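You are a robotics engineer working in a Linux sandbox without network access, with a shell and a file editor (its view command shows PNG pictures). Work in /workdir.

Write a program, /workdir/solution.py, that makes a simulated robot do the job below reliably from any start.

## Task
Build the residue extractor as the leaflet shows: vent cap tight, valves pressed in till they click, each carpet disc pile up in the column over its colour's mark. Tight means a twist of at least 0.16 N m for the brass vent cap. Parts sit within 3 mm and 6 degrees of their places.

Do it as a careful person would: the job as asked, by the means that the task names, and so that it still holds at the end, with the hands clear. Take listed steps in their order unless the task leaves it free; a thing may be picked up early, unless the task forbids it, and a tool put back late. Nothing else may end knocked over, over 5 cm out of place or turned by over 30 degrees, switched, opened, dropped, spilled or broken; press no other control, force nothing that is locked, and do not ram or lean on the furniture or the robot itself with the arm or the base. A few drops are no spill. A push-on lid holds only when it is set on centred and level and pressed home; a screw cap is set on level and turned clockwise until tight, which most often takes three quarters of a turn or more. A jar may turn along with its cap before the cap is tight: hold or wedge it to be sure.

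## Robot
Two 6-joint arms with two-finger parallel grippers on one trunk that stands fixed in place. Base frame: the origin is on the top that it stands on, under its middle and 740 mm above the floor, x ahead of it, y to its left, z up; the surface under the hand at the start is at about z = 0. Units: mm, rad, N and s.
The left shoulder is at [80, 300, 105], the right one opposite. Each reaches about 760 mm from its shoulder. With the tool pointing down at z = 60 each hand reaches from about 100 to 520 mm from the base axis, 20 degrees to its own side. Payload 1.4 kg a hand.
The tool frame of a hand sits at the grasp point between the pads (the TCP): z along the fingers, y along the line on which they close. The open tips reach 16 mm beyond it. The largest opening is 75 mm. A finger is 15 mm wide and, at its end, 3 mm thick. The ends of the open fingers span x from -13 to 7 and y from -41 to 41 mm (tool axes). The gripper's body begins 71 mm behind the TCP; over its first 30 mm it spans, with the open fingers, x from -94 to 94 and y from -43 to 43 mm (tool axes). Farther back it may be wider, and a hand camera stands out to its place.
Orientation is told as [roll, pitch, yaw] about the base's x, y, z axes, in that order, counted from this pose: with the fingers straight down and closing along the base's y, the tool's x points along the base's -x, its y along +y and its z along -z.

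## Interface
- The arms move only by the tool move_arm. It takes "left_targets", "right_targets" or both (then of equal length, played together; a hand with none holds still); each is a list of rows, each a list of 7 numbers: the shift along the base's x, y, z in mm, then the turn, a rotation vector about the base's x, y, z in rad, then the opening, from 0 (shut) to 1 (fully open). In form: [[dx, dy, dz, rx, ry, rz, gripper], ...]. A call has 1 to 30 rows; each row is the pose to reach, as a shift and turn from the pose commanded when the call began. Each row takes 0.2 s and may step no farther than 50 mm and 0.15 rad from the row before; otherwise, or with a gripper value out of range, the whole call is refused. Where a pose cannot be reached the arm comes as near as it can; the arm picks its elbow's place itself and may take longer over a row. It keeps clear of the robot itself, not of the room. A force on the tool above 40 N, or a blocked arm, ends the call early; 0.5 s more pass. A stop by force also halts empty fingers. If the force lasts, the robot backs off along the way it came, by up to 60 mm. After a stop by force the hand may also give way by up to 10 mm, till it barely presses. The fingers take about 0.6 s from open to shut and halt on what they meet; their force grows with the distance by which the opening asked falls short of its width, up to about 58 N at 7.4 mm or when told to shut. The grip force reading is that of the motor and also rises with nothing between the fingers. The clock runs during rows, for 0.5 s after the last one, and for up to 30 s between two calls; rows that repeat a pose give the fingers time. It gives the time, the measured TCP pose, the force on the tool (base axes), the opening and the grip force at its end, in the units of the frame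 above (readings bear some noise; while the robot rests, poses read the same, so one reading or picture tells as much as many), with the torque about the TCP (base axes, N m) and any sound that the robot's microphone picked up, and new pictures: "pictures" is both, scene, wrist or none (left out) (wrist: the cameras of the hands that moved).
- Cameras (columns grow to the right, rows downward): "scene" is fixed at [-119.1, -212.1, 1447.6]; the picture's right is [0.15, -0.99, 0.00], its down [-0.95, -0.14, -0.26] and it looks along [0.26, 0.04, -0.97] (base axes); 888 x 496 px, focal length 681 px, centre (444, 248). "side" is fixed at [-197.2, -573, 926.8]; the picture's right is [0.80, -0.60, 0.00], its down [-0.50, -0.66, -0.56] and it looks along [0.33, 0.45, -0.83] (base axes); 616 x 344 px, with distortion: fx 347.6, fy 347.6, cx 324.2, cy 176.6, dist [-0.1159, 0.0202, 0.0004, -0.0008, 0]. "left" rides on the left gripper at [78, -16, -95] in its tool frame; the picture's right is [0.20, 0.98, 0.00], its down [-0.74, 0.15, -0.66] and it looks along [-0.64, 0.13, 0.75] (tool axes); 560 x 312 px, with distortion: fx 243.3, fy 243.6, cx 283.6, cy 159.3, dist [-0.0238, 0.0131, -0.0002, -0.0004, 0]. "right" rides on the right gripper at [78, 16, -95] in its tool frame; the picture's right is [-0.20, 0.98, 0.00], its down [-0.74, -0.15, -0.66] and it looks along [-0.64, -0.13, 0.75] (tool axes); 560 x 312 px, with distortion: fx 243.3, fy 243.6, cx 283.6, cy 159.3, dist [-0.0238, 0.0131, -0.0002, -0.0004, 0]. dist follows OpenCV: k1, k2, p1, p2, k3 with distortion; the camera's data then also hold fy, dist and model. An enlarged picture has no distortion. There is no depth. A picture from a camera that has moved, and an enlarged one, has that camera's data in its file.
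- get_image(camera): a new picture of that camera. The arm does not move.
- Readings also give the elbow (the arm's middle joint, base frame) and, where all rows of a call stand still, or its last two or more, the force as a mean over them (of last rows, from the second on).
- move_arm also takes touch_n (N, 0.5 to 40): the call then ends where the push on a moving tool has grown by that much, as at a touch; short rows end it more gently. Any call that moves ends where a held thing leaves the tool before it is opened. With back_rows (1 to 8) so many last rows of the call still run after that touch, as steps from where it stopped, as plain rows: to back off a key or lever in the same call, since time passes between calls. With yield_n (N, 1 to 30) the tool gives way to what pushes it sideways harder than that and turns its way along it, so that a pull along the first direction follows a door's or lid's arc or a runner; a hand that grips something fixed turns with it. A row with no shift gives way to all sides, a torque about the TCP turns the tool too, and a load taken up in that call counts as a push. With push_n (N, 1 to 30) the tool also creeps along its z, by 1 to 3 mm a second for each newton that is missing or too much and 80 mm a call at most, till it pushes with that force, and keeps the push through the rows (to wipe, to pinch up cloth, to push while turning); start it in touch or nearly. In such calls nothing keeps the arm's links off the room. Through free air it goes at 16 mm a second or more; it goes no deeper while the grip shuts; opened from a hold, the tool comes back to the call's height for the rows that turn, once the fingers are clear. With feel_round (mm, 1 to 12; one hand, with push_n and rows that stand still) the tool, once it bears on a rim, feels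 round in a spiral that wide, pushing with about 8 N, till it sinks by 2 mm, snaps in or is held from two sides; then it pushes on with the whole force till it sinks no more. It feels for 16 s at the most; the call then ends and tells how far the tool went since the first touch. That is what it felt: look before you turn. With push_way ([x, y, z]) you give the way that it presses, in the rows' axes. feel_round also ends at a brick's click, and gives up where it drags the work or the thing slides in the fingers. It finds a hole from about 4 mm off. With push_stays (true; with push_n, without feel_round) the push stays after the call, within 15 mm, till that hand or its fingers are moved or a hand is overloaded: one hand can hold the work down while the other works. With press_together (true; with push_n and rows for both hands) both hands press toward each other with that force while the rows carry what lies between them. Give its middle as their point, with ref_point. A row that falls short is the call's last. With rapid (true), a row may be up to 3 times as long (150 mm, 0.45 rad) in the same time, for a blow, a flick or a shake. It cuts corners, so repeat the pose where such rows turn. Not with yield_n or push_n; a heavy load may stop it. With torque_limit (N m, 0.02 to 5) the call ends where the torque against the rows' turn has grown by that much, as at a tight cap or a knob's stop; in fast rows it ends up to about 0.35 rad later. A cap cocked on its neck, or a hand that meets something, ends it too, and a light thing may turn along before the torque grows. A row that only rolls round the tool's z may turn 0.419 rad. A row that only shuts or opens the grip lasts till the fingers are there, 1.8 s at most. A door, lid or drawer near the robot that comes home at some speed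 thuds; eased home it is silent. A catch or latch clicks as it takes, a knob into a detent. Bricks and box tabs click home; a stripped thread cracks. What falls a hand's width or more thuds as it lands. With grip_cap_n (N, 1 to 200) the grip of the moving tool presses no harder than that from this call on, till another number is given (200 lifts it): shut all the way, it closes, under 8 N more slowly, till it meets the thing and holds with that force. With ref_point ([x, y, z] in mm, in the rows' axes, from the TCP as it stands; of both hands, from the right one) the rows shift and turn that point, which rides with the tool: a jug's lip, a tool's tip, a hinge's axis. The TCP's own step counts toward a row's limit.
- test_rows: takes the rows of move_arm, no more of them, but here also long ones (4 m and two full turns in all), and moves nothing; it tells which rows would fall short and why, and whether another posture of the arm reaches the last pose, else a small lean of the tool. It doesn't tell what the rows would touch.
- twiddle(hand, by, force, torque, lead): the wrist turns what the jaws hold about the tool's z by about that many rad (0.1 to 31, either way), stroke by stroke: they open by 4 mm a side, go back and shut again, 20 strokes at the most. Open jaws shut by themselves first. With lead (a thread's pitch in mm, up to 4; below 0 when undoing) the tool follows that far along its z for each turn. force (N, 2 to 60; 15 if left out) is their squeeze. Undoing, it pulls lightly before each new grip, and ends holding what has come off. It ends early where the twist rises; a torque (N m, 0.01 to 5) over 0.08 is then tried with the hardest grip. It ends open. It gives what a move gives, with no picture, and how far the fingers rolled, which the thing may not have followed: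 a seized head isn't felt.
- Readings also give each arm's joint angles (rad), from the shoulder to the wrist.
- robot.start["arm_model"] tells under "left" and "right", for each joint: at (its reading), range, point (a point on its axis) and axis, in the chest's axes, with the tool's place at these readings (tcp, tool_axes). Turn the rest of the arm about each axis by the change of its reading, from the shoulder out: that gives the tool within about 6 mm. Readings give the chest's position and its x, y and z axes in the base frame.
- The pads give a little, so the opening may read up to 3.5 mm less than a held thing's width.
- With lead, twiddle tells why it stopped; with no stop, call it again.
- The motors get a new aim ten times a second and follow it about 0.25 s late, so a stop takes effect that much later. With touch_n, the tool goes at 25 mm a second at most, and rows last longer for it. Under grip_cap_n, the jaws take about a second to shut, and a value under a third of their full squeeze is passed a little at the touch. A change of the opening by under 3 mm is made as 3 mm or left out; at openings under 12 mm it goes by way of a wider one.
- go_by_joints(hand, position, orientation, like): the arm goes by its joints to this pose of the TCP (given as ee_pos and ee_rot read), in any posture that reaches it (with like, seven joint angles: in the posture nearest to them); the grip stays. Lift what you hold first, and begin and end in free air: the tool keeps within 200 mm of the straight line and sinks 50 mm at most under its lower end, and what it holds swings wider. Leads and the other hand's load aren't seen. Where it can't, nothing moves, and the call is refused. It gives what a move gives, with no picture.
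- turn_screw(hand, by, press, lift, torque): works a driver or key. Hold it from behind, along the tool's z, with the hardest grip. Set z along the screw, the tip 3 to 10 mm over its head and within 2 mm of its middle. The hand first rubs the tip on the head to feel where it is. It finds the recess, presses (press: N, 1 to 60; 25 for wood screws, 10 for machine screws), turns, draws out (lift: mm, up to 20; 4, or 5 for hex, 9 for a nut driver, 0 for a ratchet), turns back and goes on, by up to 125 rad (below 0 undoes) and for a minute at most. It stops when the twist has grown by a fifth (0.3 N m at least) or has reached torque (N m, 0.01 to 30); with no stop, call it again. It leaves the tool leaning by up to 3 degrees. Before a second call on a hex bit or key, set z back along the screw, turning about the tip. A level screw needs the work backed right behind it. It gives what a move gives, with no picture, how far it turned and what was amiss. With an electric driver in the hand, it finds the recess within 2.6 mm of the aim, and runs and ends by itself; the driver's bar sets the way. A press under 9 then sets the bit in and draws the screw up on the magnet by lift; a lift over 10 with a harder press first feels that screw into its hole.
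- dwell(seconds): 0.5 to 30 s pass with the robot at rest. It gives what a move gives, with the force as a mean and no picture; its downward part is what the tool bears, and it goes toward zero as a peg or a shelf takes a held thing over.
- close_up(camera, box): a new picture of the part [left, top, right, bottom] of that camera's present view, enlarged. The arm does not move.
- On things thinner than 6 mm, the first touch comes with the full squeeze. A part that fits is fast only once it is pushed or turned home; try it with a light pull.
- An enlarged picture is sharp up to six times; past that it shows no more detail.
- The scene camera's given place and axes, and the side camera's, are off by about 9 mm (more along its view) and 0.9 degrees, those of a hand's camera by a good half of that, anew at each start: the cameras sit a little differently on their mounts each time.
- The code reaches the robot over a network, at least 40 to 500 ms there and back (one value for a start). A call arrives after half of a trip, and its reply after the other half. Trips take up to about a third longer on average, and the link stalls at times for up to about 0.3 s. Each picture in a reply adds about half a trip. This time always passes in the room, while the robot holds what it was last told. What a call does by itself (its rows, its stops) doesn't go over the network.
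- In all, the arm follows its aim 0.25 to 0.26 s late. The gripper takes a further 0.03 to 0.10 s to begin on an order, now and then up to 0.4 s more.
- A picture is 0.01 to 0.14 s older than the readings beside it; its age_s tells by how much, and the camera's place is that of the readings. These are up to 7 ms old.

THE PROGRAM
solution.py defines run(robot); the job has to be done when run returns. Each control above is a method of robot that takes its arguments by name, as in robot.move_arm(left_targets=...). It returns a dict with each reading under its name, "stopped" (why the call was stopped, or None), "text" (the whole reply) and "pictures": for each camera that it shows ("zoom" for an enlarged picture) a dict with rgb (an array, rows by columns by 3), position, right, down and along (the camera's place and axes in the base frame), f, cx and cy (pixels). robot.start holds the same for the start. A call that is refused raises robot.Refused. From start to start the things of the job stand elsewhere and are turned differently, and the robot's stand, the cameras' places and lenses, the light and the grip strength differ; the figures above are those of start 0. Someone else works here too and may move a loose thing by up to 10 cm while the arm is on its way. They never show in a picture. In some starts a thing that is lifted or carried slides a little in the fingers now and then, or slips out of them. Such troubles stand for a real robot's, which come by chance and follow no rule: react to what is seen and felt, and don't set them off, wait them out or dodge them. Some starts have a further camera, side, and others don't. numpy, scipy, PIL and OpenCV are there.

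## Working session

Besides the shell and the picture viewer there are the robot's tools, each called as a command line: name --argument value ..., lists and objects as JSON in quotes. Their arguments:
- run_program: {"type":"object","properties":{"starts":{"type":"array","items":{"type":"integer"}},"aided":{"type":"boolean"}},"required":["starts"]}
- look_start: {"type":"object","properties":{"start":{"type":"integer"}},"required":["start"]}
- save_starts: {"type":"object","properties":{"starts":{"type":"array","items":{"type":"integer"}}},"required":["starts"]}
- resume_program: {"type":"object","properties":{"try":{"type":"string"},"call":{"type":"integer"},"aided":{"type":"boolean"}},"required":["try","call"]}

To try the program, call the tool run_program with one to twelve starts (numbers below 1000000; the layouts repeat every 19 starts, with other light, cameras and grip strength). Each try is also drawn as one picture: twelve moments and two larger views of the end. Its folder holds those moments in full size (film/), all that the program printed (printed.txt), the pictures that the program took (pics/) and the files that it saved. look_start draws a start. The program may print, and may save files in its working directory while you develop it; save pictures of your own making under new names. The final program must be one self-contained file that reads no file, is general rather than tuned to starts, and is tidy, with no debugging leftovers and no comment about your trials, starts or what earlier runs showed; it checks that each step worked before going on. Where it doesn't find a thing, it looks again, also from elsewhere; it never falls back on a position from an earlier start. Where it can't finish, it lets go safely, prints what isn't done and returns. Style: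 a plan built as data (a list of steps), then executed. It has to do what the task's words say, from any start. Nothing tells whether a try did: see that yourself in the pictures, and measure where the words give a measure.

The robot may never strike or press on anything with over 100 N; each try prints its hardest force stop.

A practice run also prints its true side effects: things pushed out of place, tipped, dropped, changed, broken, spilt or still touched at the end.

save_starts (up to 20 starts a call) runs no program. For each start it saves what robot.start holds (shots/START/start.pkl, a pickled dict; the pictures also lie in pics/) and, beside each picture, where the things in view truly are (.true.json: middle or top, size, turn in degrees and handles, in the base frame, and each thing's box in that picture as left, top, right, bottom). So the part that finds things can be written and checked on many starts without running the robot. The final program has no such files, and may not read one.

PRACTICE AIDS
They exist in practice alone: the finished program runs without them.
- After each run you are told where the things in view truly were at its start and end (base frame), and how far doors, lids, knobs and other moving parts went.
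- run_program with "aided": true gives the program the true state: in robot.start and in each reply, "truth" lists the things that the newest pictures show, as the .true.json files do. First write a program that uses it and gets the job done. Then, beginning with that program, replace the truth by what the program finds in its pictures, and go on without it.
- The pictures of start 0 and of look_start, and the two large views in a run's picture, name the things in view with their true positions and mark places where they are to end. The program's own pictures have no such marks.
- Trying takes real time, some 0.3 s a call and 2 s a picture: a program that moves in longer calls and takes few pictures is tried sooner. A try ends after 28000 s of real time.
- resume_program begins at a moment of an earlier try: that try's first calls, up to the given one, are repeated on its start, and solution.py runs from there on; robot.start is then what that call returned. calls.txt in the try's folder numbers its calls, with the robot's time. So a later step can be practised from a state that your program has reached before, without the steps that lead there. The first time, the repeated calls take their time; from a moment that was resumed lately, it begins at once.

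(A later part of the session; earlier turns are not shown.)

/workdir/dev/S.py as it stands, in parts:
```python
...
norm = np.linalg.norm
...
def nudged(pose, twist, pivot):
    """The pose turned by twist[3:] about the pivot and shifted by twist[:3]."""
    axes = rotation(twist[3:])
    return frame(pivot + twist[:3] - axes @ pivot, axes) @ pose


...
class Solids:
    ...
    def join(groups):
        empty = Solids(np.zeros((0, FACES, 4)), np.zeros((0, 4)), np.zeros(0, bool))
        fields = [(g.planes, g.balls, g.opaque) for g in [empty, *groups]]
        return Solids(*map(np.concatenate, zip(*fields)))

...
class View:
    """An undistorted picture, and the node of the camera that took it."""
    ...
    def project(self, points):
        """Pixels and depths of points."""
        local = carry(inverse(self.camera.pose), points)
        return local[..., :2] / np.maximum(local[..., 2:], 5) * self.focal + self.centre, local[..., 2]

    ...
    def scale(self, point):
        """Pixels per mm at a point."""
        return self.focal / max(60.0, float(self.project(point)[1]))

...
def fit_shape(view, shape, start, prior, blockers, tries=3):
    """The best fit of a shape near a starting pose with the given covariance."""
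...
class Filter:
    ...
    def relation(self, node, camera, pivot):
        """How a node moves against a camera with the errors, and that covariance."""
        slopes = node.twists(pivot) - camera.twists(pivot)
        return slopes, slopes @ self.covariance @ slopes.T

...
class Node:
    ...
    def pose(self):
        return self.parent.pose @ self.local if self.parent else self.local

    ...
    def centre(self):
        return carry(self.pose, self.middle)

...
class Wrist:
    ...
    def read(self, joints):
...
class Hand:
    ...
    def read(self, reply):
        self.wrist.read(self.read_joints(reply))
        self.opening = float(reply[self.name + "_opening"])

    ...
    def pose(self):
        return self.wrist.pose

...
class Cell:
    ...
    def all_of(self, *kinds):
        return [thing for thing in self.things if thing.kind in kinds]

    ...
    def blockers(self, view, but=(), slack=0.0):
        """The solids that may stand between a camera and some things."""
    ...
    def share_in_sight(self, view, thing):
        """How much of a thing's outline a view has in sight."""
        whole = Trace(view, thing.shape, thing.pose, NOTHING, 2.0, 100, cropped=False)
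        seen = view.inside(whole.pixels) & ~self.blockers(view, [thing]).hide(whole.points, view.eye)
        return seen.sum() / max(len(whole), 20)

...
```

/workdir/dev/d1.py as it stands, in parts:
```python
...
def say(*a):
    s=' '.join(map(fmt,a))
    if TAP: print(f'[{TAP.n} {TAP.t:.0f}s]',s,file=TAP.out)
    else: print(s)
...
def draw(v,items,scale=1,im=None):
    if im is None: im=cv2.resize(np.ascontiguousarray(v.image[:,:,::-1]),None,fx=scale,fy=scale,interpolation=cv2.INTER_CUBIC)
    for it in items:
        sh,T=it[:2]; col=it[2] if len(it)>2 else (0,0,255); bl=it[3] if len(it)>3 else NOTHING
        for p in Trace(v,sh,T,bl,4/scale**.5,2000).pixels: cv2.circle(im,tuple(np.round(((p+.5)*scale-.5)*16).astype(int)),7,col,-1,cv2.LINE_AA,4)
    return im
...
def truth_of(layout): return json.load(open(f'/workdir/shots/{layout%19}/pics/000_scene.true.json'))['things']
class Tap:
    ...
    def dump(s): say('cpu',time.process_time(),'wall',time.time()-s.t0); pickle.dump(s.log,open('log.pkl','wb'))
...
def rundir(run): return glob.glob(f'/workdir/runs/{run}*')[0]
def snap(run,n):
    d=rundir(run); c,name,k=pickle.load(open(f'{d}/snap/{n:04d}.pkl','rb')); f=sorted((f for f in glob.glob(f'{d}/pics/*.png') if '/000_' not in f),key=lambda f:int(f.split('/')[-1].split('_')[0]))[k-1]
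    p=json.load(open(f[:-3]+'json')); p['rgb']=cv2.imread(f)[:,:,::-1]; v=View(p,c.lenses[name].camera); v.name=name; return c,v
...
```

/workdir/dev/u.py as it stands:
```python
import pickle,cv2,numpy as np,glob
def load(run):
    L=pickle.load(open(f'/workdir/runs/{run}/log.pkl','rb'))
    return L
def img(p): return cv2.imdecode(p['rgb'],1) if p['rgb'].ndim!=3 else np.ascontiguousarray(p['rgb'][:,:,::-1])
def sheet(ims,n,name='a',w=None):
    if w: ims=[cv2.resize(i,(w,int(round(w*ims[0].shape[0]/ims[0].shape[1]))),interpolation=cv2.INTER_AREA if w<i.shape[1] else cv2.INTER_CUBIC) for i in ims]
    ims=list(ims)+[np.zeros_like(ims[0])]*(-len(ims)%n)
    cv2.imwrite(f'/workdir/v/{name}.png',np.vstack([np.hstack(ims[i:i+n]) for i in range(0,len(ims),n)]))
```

View /workdir/v/a.png

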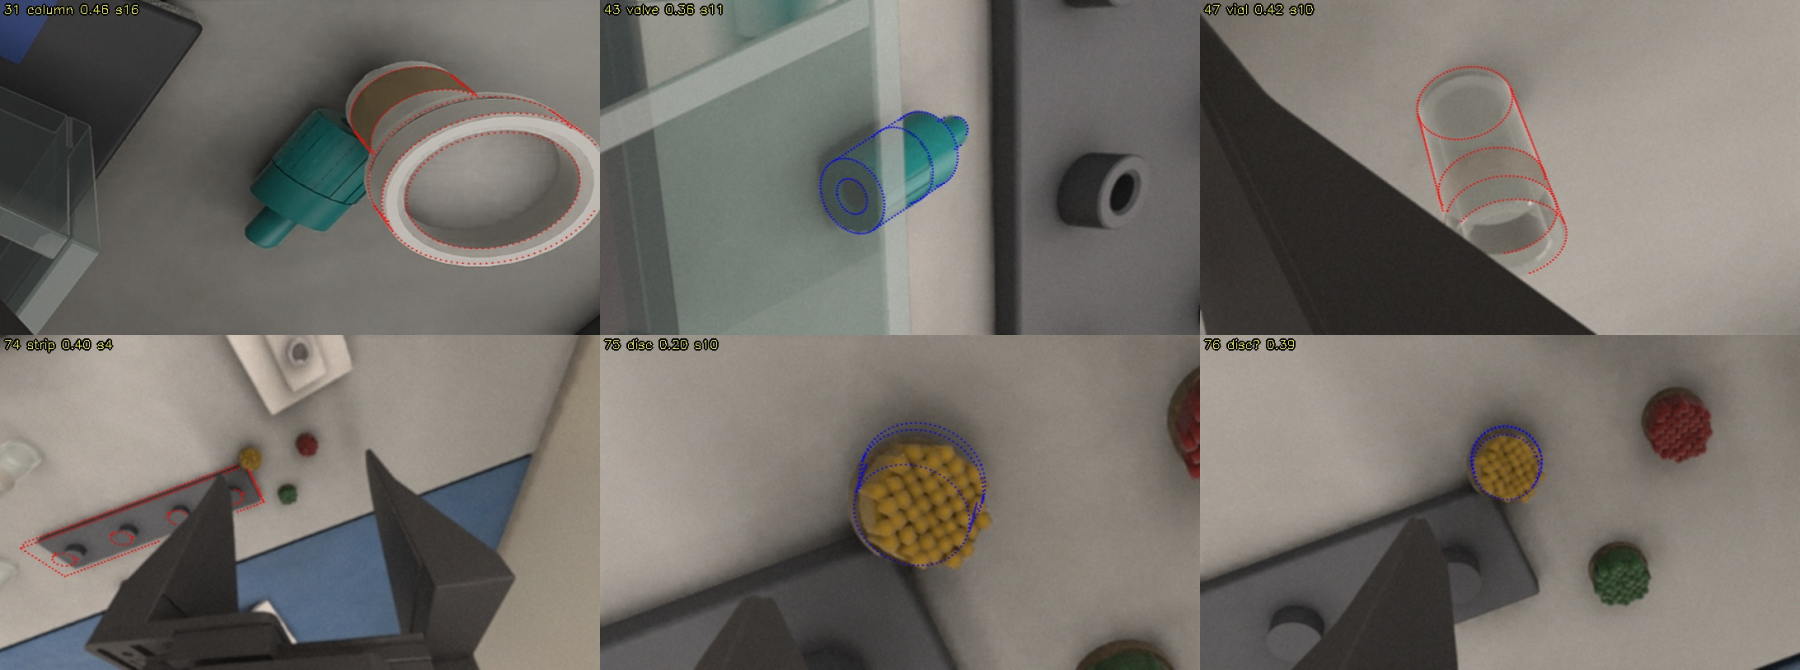

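```bash
cd /workdir/dev; cat > t43.py <<'E'
from d1 import *
import re,sys
from multiprocessing import Pool
def job(a):
    run,n,kind,pos=a
    c,v=snap(run,n); t=min(c.all_of(kind),key=lambda t:norm(t.centre-pos))
    P=c.filter.relation(t,v.camera,t.centre)[1]; sg=np.sqrt(np.diag(P))
    out=[]
    for sc in (9,3.2,2.2,1.5):
        k=min(1,sc/v.scale(t.centre)); im=cv2.resize(v.image,None,fx=k,fy=k,interpolation=cv2.INTER_AREA)
        w=View({'rgb':im,'f':v.focal*k,'cx':(v.centre[0]+.5)*k,'cy':(v.centre[1]+.5)*k},v.camera)
        f=fit_shape(w,t.shape,t.pose,P+np.diag([36,36,4,0.003,.003,0.003]),c.blockers(v,[t]))
        out.append(f.merit)
    return kind,run[-3:],n,v.scale(t.centre),out,f.twist[:3] if f.twist is not None else None,sg[:3]
if __name__=='__main__':
    J=[]
    for d in sorted(glob.glob('/workdir/runs/017_*'))[:6]:
        for m in re.finditer(r'\[(\d+) \d+s\]   confirm \w+ (\w+)@\[(.*)\]',open(d+'/out.txt').read()):
            J.append((d.split('/')[-1],int(m[1])+1,m[2],np.array(eval(m[3]))))
    R=Pool(2).map(job,J)
    for k in ('disc','vial','valve','column','cap'):
        A=np.array([r[4] for r in R if r[0]==k]); print(k,len(A),'p20',np.percentile(A,20,axis=0),'med',np.median(A,0))
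    for r in R:
        if r[5] is not None and norm(r[5])>4 and r[4][-1]>.4: say(*r[:3],r[4][-1],r[5],r[6])
E
time python t43.py
```

```text
disc 66 p20 [0.4  0.42 0.47 0.56] med [0.46 0.46 0.54 0.63]
vial 40 p20 [0.48 0.48 0.47 0.45] med [0.55 0.56 0.54 0.52]
valve 33 p20 [0.61 0.58 0.58 0.55] med [0.68 0.65 0.62 0.59]
column 28 p20 [0.61 0.61 0.64 0.64] med [0.64 0.65 0.68 0.68]
cap 7 p20 [0.67 0.67 0.7  0.7 ] med [0.71 0.7  0.71 0.71]
disc 190 77 0.66 [5.39 2.16 1.3 ] [0.67 1.03 1.6 ]
disc 190 79 0.61 [6.23 2.85 0.77] [0.72 0.93 1.48]
disc 190 130 0.47 [-5.54  0.08  5.59] [0.75 1.71 3.28]
disc 190 132 0.63 [-5.15 -0.39  1.54] [0.56 0.7  0.94]
disc 190 134 0.60 [-4.71 -0.44  1.45] [0.67 0.85 1.  ]
disc 190 140 0.66 [-2.25 -7.04  1.04] [0.94 0.99 0.83]
disc 190 169 0.56 [ 2.31  6.13 -0.32] [1.22 1.28 0.97]
column 191 33 0.60 [-8.32  4.09 -0.78] [0.55 0.62 0.8 ]
valve 191 37 0.59 [-9.77 -3.22 -0.12] [1.23 0.85 1.12]
valve 191 43 0.55 [-5.12 -5.22  0.09] [0.45 0.58 0.69]
disc 191 45 0.50 [3.43 3.1  0.35] [0.53 0.61 0.84]
vial 191 54 0.50 [5.63 4.9  0.38] [0.69 0.54 1.03]
disc 191 58 0.81 [-1.94 -5.48  2.55] [0.44 0.54 0.71]
valve 191 68 0.65 [6.45 4.93 0.01] [0.62 0.61 0.6 ]
valve 191 79 0.56 [-6.15 -4.06  1.41] [0.64 0.72 0.71]
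disc 191 84 0.68 [-8.39 -0.04  1.1 ] [0.79 0.92 1.25]
vial 191 113 0.47 [-6.84 -2.44  1.34] [0.87 0.84 1.46]
disc 191 125 0.60 [-7.62 -0.61 -0.18] [0.85 0.85 0.37]
vial 191 131 0.51 [-5.25 -3.39 -1.02] [0.87 0.68 0.4 ]
vial 191 154 0.43 [ 8.06  3.92 -0.1 ] [1.15 0.94 1.37]
vial 191 166 0.61 [ 2.69  4.35 -0.81] [0.58 0.66 0.88]
disc 191 176 0.80 [-9.24  2.79  3.06] [0.8  0.92 1.04]
disc 191 178 0.59 [-8.48 -3.01  0.94] [0.97 1.12 0.84]
disc 191 188 0.60 [ 7.27 -3.36  1.15] [0.76 0.77 0.57]
disc 192 36 0.52 [-2.81  3.14  0.64] [0.37 0.35 0.45]
disc 192 48 0.57 [-4.93  1.74 -0.19] [0.4  0.32 0.37]
vial 192 59 0.51 [ 0.62  5.26 -4.86] [0.78 0.46 0.73]
disc 192 61 0.47 [ 1.28  5.49 -1.  ] [0.88 0.52 0.65]
disc 192 129 0.68 [ 5.38  0.18 -0.34] [0.52 0.37 0.34]
disc 192 131 0.57 [ 1.86  4.73 -0.61] [0.64 0.47 0.41]
vial 192 137 0.52 [ 4.84 -5.91 -1.79] [0.56 0.55 0.72]
disc 192 139 0.58 [ 6.75 -4.62 -0.08] [0.88 1.29 0.59]
disc 192 156 0.77 [ 6.93 -2.26  1.89] [0.74 1.   1.35]
disc 192 158 0.76 [ 3.99 -1.43  0.98] [0.74 0.71 0.9 ]
disc 192 179 0.69 [-6.81  0.53 -0.01] [0.54 0.47 0.52]
disc 192 186 0.72 [ 1.5   4.49 -0.23] [0.48 0.7  0.72]
disc 192 188 0.57 [-7.78  6.16 -1.95] [0.58 1.   0.84]
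vial 192 194 0.51 [ 0.54  3.48 -3.72] [0.49 0.4  0.58]
vial 192 201 0.45 [-1.72 -6.46 -1.85] [0.52 0.64 0.79]
vial 193 71 0.42 [8.42 2.   1.21] [0.71 1.11 1.75]
disc 193 73 0.70 [ 9.13  1.29 -0.33] [1.33 0.88 3.49]
vial 193 75 0.56 [ 9.56  1.08 -0.67] [0.74 1.   0.64]
disc 193 77 0.46 [15.77  0.58 -2.17] [0.62 0.57 0.64]
disc 193 79 0.45 [16.58  1.17 -2.98] [0.61 0.7  0.68]
cap 193 106 0.73 [-2.8  -3.42 -1.36] [0.41 0.6  0.76]
vial 193 121 0.64 [-5.79 -0.62 -2.1 ] [0.74 0.86 0.84]
vial 193 123 0.59 [-4.97 -1.21 -1.15] [0.84 0.9  0.69]
disc 193 135 0.63 [-13.62  -7.2    1.14] [1.03 1.2  1.08]
disc 193 137 0.63 [ 4.29 -4.36  1.1 ] [0.99 1.13 1.12]
disc 194 38 0.47 [-2.25  4.49 -0.5 ] [0.39 0.37 0.44]
column 194 59 0.68 [-0.76 -1.69  4.16] [0.53 0.61 0.74]
column 194 99 0.60 [-0.97 -4.54  0.43] [0.33 0.41 0.52]
vial 194 107 0.53 [4.87 0.11 0.99] [0.85 0.69 1.54]
disc 194 109 0.66 [5.65 0.76 0.85] [0.74 0.68 0.79]
disc 194 121 0.75 [-3.92  1.57  0.4 ] [0.79 0.58 0.52]
disc 194 189 0.51 [-5.71  0.81 -0.57] [0.79 0.59 0.44]
disc 197 28 0.53 [ 0.93  7.58 -0.56] [0.34 0.34 0.47]
disc 197 50 0.69 [ 0.13 -4.29  0.89] [0.32 0.62 0.57]
disc 197 68 0.66 [-1.73 -4.71  0.37] [0.86 0.82 0.89]
vial 197 72 0.44 [-1.23 -3.82 -2.97] [0.86 0.84 0.94]
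vial 197 85 0.55 [3.38 5.69 0.17] [0.99 0.68 0.61]
disc 197 87 0.62 [ 4.31 -5.39  0.48] [0.46 0.73 0.56]
disc 197 107 0.64 [2.18 5.21 0.9 ] [0.85 0.6  0.54]
real	0m7.767s
user	0m14.267s
sys	0m0.604s
```

```bash
cd /workdir/dev; cat > t44.py <<'E'
from d1 import *
import sys
run=sys.argv[1]; d=rundir(run); lay=int(run.split('start')[1])%19
T=truth_of(lay); last=None
for f in sorted(glob.glob(d+'/snap/*.pkl')):
    n=int(f[-8:-4]); c,name,k=pickle.load(open(f,'rb'))
    if n>int(sys.argv[2]): break
    e={}
    for tt in T:
        k=tt['name'].split()[-1]; t=min(c.all_of(k),key=lambda t:norm(t.centre-tt['centre']),default=None)
        if t is not None and norm(t.centre-tt['centre'])<25: e[k[:3]+str(len(e))]=(t.centre-tt['centre'])[:2].round().astype(int).tolist()
    cam=c.lenses['scene'].camera
    s=' '.join(f'{k[:2]}{v[0]},{v[1]}' for k,v in e.items())
    if s!=last: print(n,name,s,'| cam',cam.pose[:3,3].round(0),np.sqrt(np.diag(c.filter.covariance)[cam.slot][:3]).round(1),[ (t.kind[:2],*t.centre[:2].round().astype(int).tolist()) for t in c.all_of('base','plate','strip')])
    last=s
E
python t44.py 017_start191 48 | cut -c1-260; sed 's/\.00//g' ../runs/017_start191/out.txt | awk -F'[][ ]' '$2<=34' | cut -c1-170 | grep -v "sightings \(vial\|disc\|val\|col\|cap\)"
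```

```text
5 scene ra-1,2 li-1,1 | cam [ 551. -103. 1075.] [2.9 3.6 1.1] [('pl', 310, 211), ('ba', 275, -90), ('st', 282, -384)]
6 scene ra-1,2 li-1,2 | cam [ 551.  -99. 1076.] [2.3 2.8 0.8] [('pl', 310, 211), ('ba', 275, -90), ('st', 286, -380)]
32 left ra-1,2 li-1,1 vi0,0 co0,1 di1,0 vi0,1 co-1,1 di0,1 vi-1,1 co-1,1 di0,0 vi1,1 co0,1 di0,1 va-1,1 va0,1 | cam [ 551. -101. 1075.] [2.2 2.6 0.7] [('pl', 310, 211), ('ba', 275, -90), ('st', 286, -380)]
33 left ra-1,2 li-1,1 vi0,0 co0,1 di1,0 vi0,1 co-1,2 di0,1 vi0,1 co-1,1 di0,0 vi1,1 co0,1 di1,1 va-1,1 va0,1 | cam [ 551. -101. 1075.] [2.2 2.6 0.7] [('pl', 310, 211), ('ba', 275, -90), ('st', 286, -380)]
34 left ra-1,2 li-1,1 vi0,0 co0,1 di1,0 vi0,1 co-1,2 di0,1 vi0,1 co-1,1 di0,0 vi1,1 di1,1 va-1,1 va0,1 | cam [ 551. -101. 1075.] [2.2 2.6 0.7] [('pl', 310, 211), ('ba', 275, -90), ('st', 286, -380)]
36 left ra-1,2 li-1,1 vi0,0 co0,1 di1,0 vi0,1 co-1,2 di0,1 vi0,1 co-1,1 di0,0 vi1,2 co-10,6 di1,1 va-1,1 va0,1 | cam [ 551. -101. 1075.] [2.2 2.6 0.7] [('pl', 310, 211), ('ba', 275, -90), ('st', 286, -380)]
37 left ra-1,2 li-1,1 vi0,0 co0,1 di1,0 vi0,1 co-1,2 di0,1 vi0,1 co-1,1 di0,0 vi1,2 co-10,5 di1,1 va-1,1 va0,1 | cam [ 551. -101. 1075.] [2.2 2.6 0.7] [('pl', 310, 211), ('ba', 275, -90), ('st', 286, -380)]
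42 left ra-1,2 li-1,1 vi0,0 co0,1 di1,0 vi0,1 co-1,2 di0,1 vi-1,1 co-1,1 di0,0 vi1,2 co-10,5 di1,1 va-1,1 va0,1 | cam [ 551. -100. 1075.] [2.2 2.6 0.7] [('pl', 310, 211), ('ba', 275, -90), ('st', 286, -380)]
43 left ra-1,2 li-1,2 vi0,0 co0,1 di1,0 vi0,1 co0,2 di0,1 vi-1,1 co0,1 di0,0 vi1,2 co-10,5 di1,1 va-1,1 va0,1 | cam [ 552. -100. 1075.] [2.1 2.6 0.7] [('pl', 310, 211), ('ba', 275, -90), ('st', 286, -380)]
44 left ra-1,2 li-1,2 vi0,0 co0,1 di1,0 vi0,1 co0,2 di0,1 vi-1,1 co0,1 di0,0 vi1,2 co-10,5 di1,1 va0,1 | cam [ 552. -100. 1075.] [2.1 2.6 0.7] [('pl', 310, 211), ('ba', 275, -90), ('st', 286, -380)]
45 left ra-1,2 li-1,2 vi0,0 co0,1 di1,0 vi0,1 co0,2 di0,1 vi-1,1 co0,1 di0,0 vi1,2 co-10,5 di1,1 va-6,-3 va0,1 | cam [ 552. -100. 1075.] [2.1 2.6 0.7] [('pl', 310, 212), ('ba', 275, -90), ('st', 286, -380)]
46 left ra-1,2 li-1,2 vi0,0 co0,1 di1,0 vi0,1 co0,2 di0,1 vi-1,1 co0,1 di0,0 vi1,2 co-10,5 va-6,-3 va0,1 | cam [ 552. -100. 1075.] [2.1 2.6 0.7] [('pl', 310, 212), ('ba', 275, -90), ('st', 286, -380)]
47 left ra-1,2 li-1,2 vi0,0 co0,1 di1,0 vi0,1 co0,2 di0,1 vi-1,1 co0,1 di0,0 vi1,2 co-10,5 di4,4 va-6,-3 va0,1 | cam [ 552. -100. 1075.] [2.1 2.6 0.7] [('pl', 310, 212), ('ba', 275, -90), ('st', 286, -380)]
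[0 0s]       group 2 m 0.93 n 75 sur 3 [-3.1 16.7 -4.3  0.3  0.1 -1. ]
[0 0s]       fit  foot m 0.95 w 0.90 n 44 sur 0 f 681 [ 1.5 -0.  -1.3 -0.1 -0.  -0.2]
[0 0s]       fit  foot m 0.94 w 0.89 n 31 sur 0 f 681 [-1.9  0.3 -0.1 -0.1  0.  -0.1]
[0 0s]     sightings rack0.79@[409,112] leaflet0.77@[577,-173] leaflet0.76@[577,-173] lid0.75@[417,-111] lid0.72@[417,-111] plate0.56@[311,207]
[0 0s]       group 6 m 0.40 n 335 sur 4 [16.3  8.1  7.7 -0.2 -0.6  0.5]
[0 0s]       fit  plate m 0.50 w 0.47 n 144 sur 1 f 446 [-2.5 -1.2 -1.2 -0.2 -0.2  0.3]
[0 0s]       fit  rack m 0.38 w 0.34 n 133 sur 1 f 446 [-0.1 -0.8 -0.2  0.   0.1 -0.1]
[0 0s]       fit  base m 0.34 w 0.31 n 185 sur 3 f 446 [ 2.   1.   1.  -0.2 -0.   0.1]
[0 0s]       fit  lid m 0.59 w 0.59 n 69 sur 5 f 446 [ 2.5  0.6  3.  -0.4 -0.4  0.5]
[0 0s]       fit  foot m 0.27 w 0.03 n 13 sur 0 f 446 [-0.2  0.7  0.4 -0.1  0.1 -0.1]
[0 0s]       fit  leaflet m 0.48 w 0.45 n 107 sur 10 f 446 [ 1.6  0.9 -5.6  0.3  0.3 -0.3]
[0 0s]     sightings strip0.45@[281,-384] strip0.34@[220,-384]
[4 18s]   sweep scene <(3156,)>
[5 18s]       fit scene rack m 0.79 w 0.75 n 276 sur 0 f 681 [ 0.1 -0.2  0.7  0.  -0.  -0. ]
[5 18s]       fit scene lid m 0.74 w 0.72 n 288 sur 0 f 681 [ 0.  -0.   0.4 -0.  -0.  -0.1]
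[5 18s]       fit scene plate m 0.59 w 0.54 n 279 sur 1 f 681 [0.1 0.1 0.5 0.  0.  0. ]
[5 18s]       fit scene base m 0.43 w 0.39 n 511 sur 1 f 681 [ 0.   0.1  0.2 -0.1  0.1  0. ]
[5 18s]       fit scene strip m 0.50 w 0.41 n 174 sur 19 f 681 [ 4.6  3.8 -1.6  0.2 -0.   0.3]
[5 18s]       fit scene foot m 0.97 w 0.94 n 55 sur 0 f 681 [-0.  -0.2  0.3 -0.   0.  -0. ]
[5 18s]       fit scene foot m 0.89 w 0.83 n 44 sur 0 f 681 [-0.   0.  -0.1 -0.  -0.   0. ]
[5 18s]       fit scene leaflet m 0.78 w 0.77 n 319 sur 2 f 681 [ 0.1 -0.2 -0.8  0.  -0.  -0. ]
[31 59s]   face left [274.51 -89.86  43.36] <function> -> True
[31 59s]   inspect left
[32 59s]       group 5 m 0.37 n 434 sur 7 [ 3.3 -1.9 10.8 -2.7  0.5  2. ]
[32 59s]       fit left base m 0.56 w 0.58 n 386 sur 11 f 243 [-1.2 -0.6 -1.6 -0.4  0.6 -0.9]
[32 59s]       fit left lid m 0.17 w 0.22 n 252 sur 16 f 243 [ 0.7  0.8  1.9  0.1 -0.5  0.1]
[32 59s]       fit left rack m 0.09 w 0.07 n 275 sur 48 f 243 [-3.1  2.7  1.3  0.3  0.   1.5]
[32 59s]       fit left strip m 0.35 w 0.15 n 94 sur 6 f 243 [ 1.  -0.4  1.8 -0.3  0.2  0.3]
[32 59s]       fit left leaflet m 0.33 w 0.18 n 133 sur 5 f 243 [-0.2 -1.7 -1.   0.3  0.1 -0.2]
[32 59s]   confirm left column@[432,39,33]
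[33 59s]       fit left column m 0.04 w 0.22 n 334 sur 48 f 856 [-1.8  3.4 -2.8  0.3 -0.1  0.8]
[33 59s]   forget column@[432,39,33]
[33 59s]   examine left [431.74  39.42  33.26]
```

```bash
cd /workdir/dev; cat > t45.py <<'E'
from d1 import *
c,v=snap('017_start191',5); B=c.all_of('base')[0]
im=draw(v,[(B.shape,B.pose)],5); p=(v.project(B.centre)[0]*5).astype(int); a=im[p[1]-400:p[1]+400,p[0]-450:p[0]+450]
b=cv2.resize(cv2.imread('/workdir/runs/017_start191/dbg/0032.jpg'),None,fx=1.97,fy=1.97)[:800,250:1150]
sheet([a,np.pad(b,((0,800-len(b)),(0,0),(0,0)))],2,'a')
E
python t45.py
```

```text
(no output)
```

View /workdir/v/a.png

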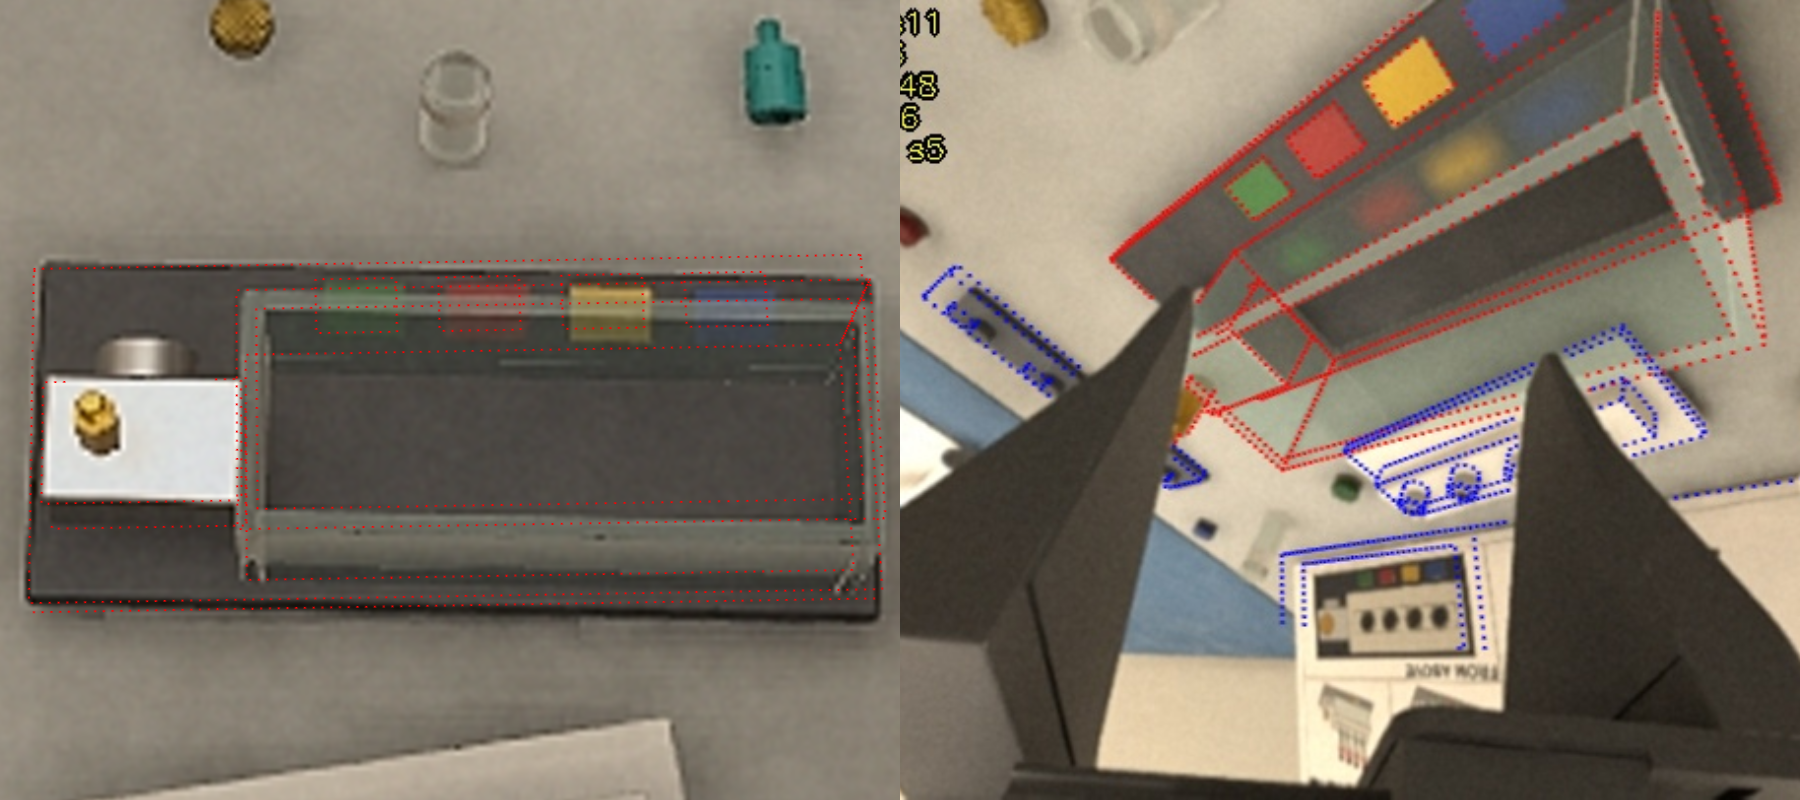

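```bash
cd /workdir/dev; cat > t46.py <<'E'
from d1 import *
from multiprocessing import Pool
import sys
rng=np.random.default_rng(0)
def job(a):
    run,n=a; c,v=snap(run,n); out=[]; rng=np.random.default_rng(n)
    for t in c.all_of('base','lid','rack','plate','strip'):
        if c.share_in_sight(v,t)<.5: continue
        bl=c.blockers(v,[t]); sg=np.array([4,4,4,.015,.015,.04]); R=[]
        for i in range(6):
            p=nudged(t.pose,rng.normal(size=6)*sg*[.8,.8,.5,.4,.4,.7],t.centre); t0=time.process_time(); f=fit_shape(v,t.shape,p,np.diag(sg**2),bl); R.append((f.merit+.004*f.surprise,time.process_time()-t0))
        R=np.array(R); out.append((t.kind,v.name=='scene',run[-3:],n,R[:,0],R[:,1].mean()))
    return out
if __name__=='__main__':
    J=[]
    for d in sorted(glob.glob('/workdir/runs/017_*')):
        L=[l for l in open(d+'/out.txt') if '  inspect' in l][:7:2]
        J+=[(d.split('/')[-1],int(l[1:].split()[0])+1) for l in L]+[(d.split('/')[-1],5)]
    R=sum(Pool(2).map(job,J),[])
    f='/tmp/best.pkl'; B=pickle.load(open(f,'rb')) if os.path.exists(f) else {}
    for r in R: B[r[:4]]=max(B.get(r[:4],0),r[4].max())
    pickle.dump(B,open(f,'wb'))
    for k in ('base','lid','rack','plate','strip'):
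        for sc in (True,False):
            Q=[r for r in R if r[0]==k and r[1]==sc]
            if Q: print(k,'scene' if sc else 'hand',len(Q),'best',np.percentile([B[r[:4]] for r in Q],[10,50]).round(2),'stuck %.2f'%np.mean([r[4]<B[r[:4]]-.06 for r in Q]),'t %.3f'%np.mean([r[5] for r in Q]))
E
time python t46.py
```

```text
base scene 12 best [0.54 0.6 ] stuck 0.00 t 0.019
base hand 37 best [0.52 0.61] stuck 0.04 t 0.022
lid scene 8 best [0.73 0.76] stuck 0.00 t 0.009
lid hand 31 best [0.39 0.6 ] stuck 0.08 t 0.015
rack scene 12 best [0.54 0.62] stuck 0.00 t 0.009
rack hand 23 best [0.49 0.62] stuck 0.04 t 0.011
plate scene 12 best [0.5  0.57] stuck 0.03 t 0.010
plate hand 7 best [0.56 0.59] stuck 0.14 t 0.015
strip scene 10 best [0.47 0.61] stuck 0.02 t 0.011
strip hand 21 best [0.31 0.47] stuck 0.18 t 0.011
real	0m8.772s
user	0m16.839s
sys	0m0.259s
```

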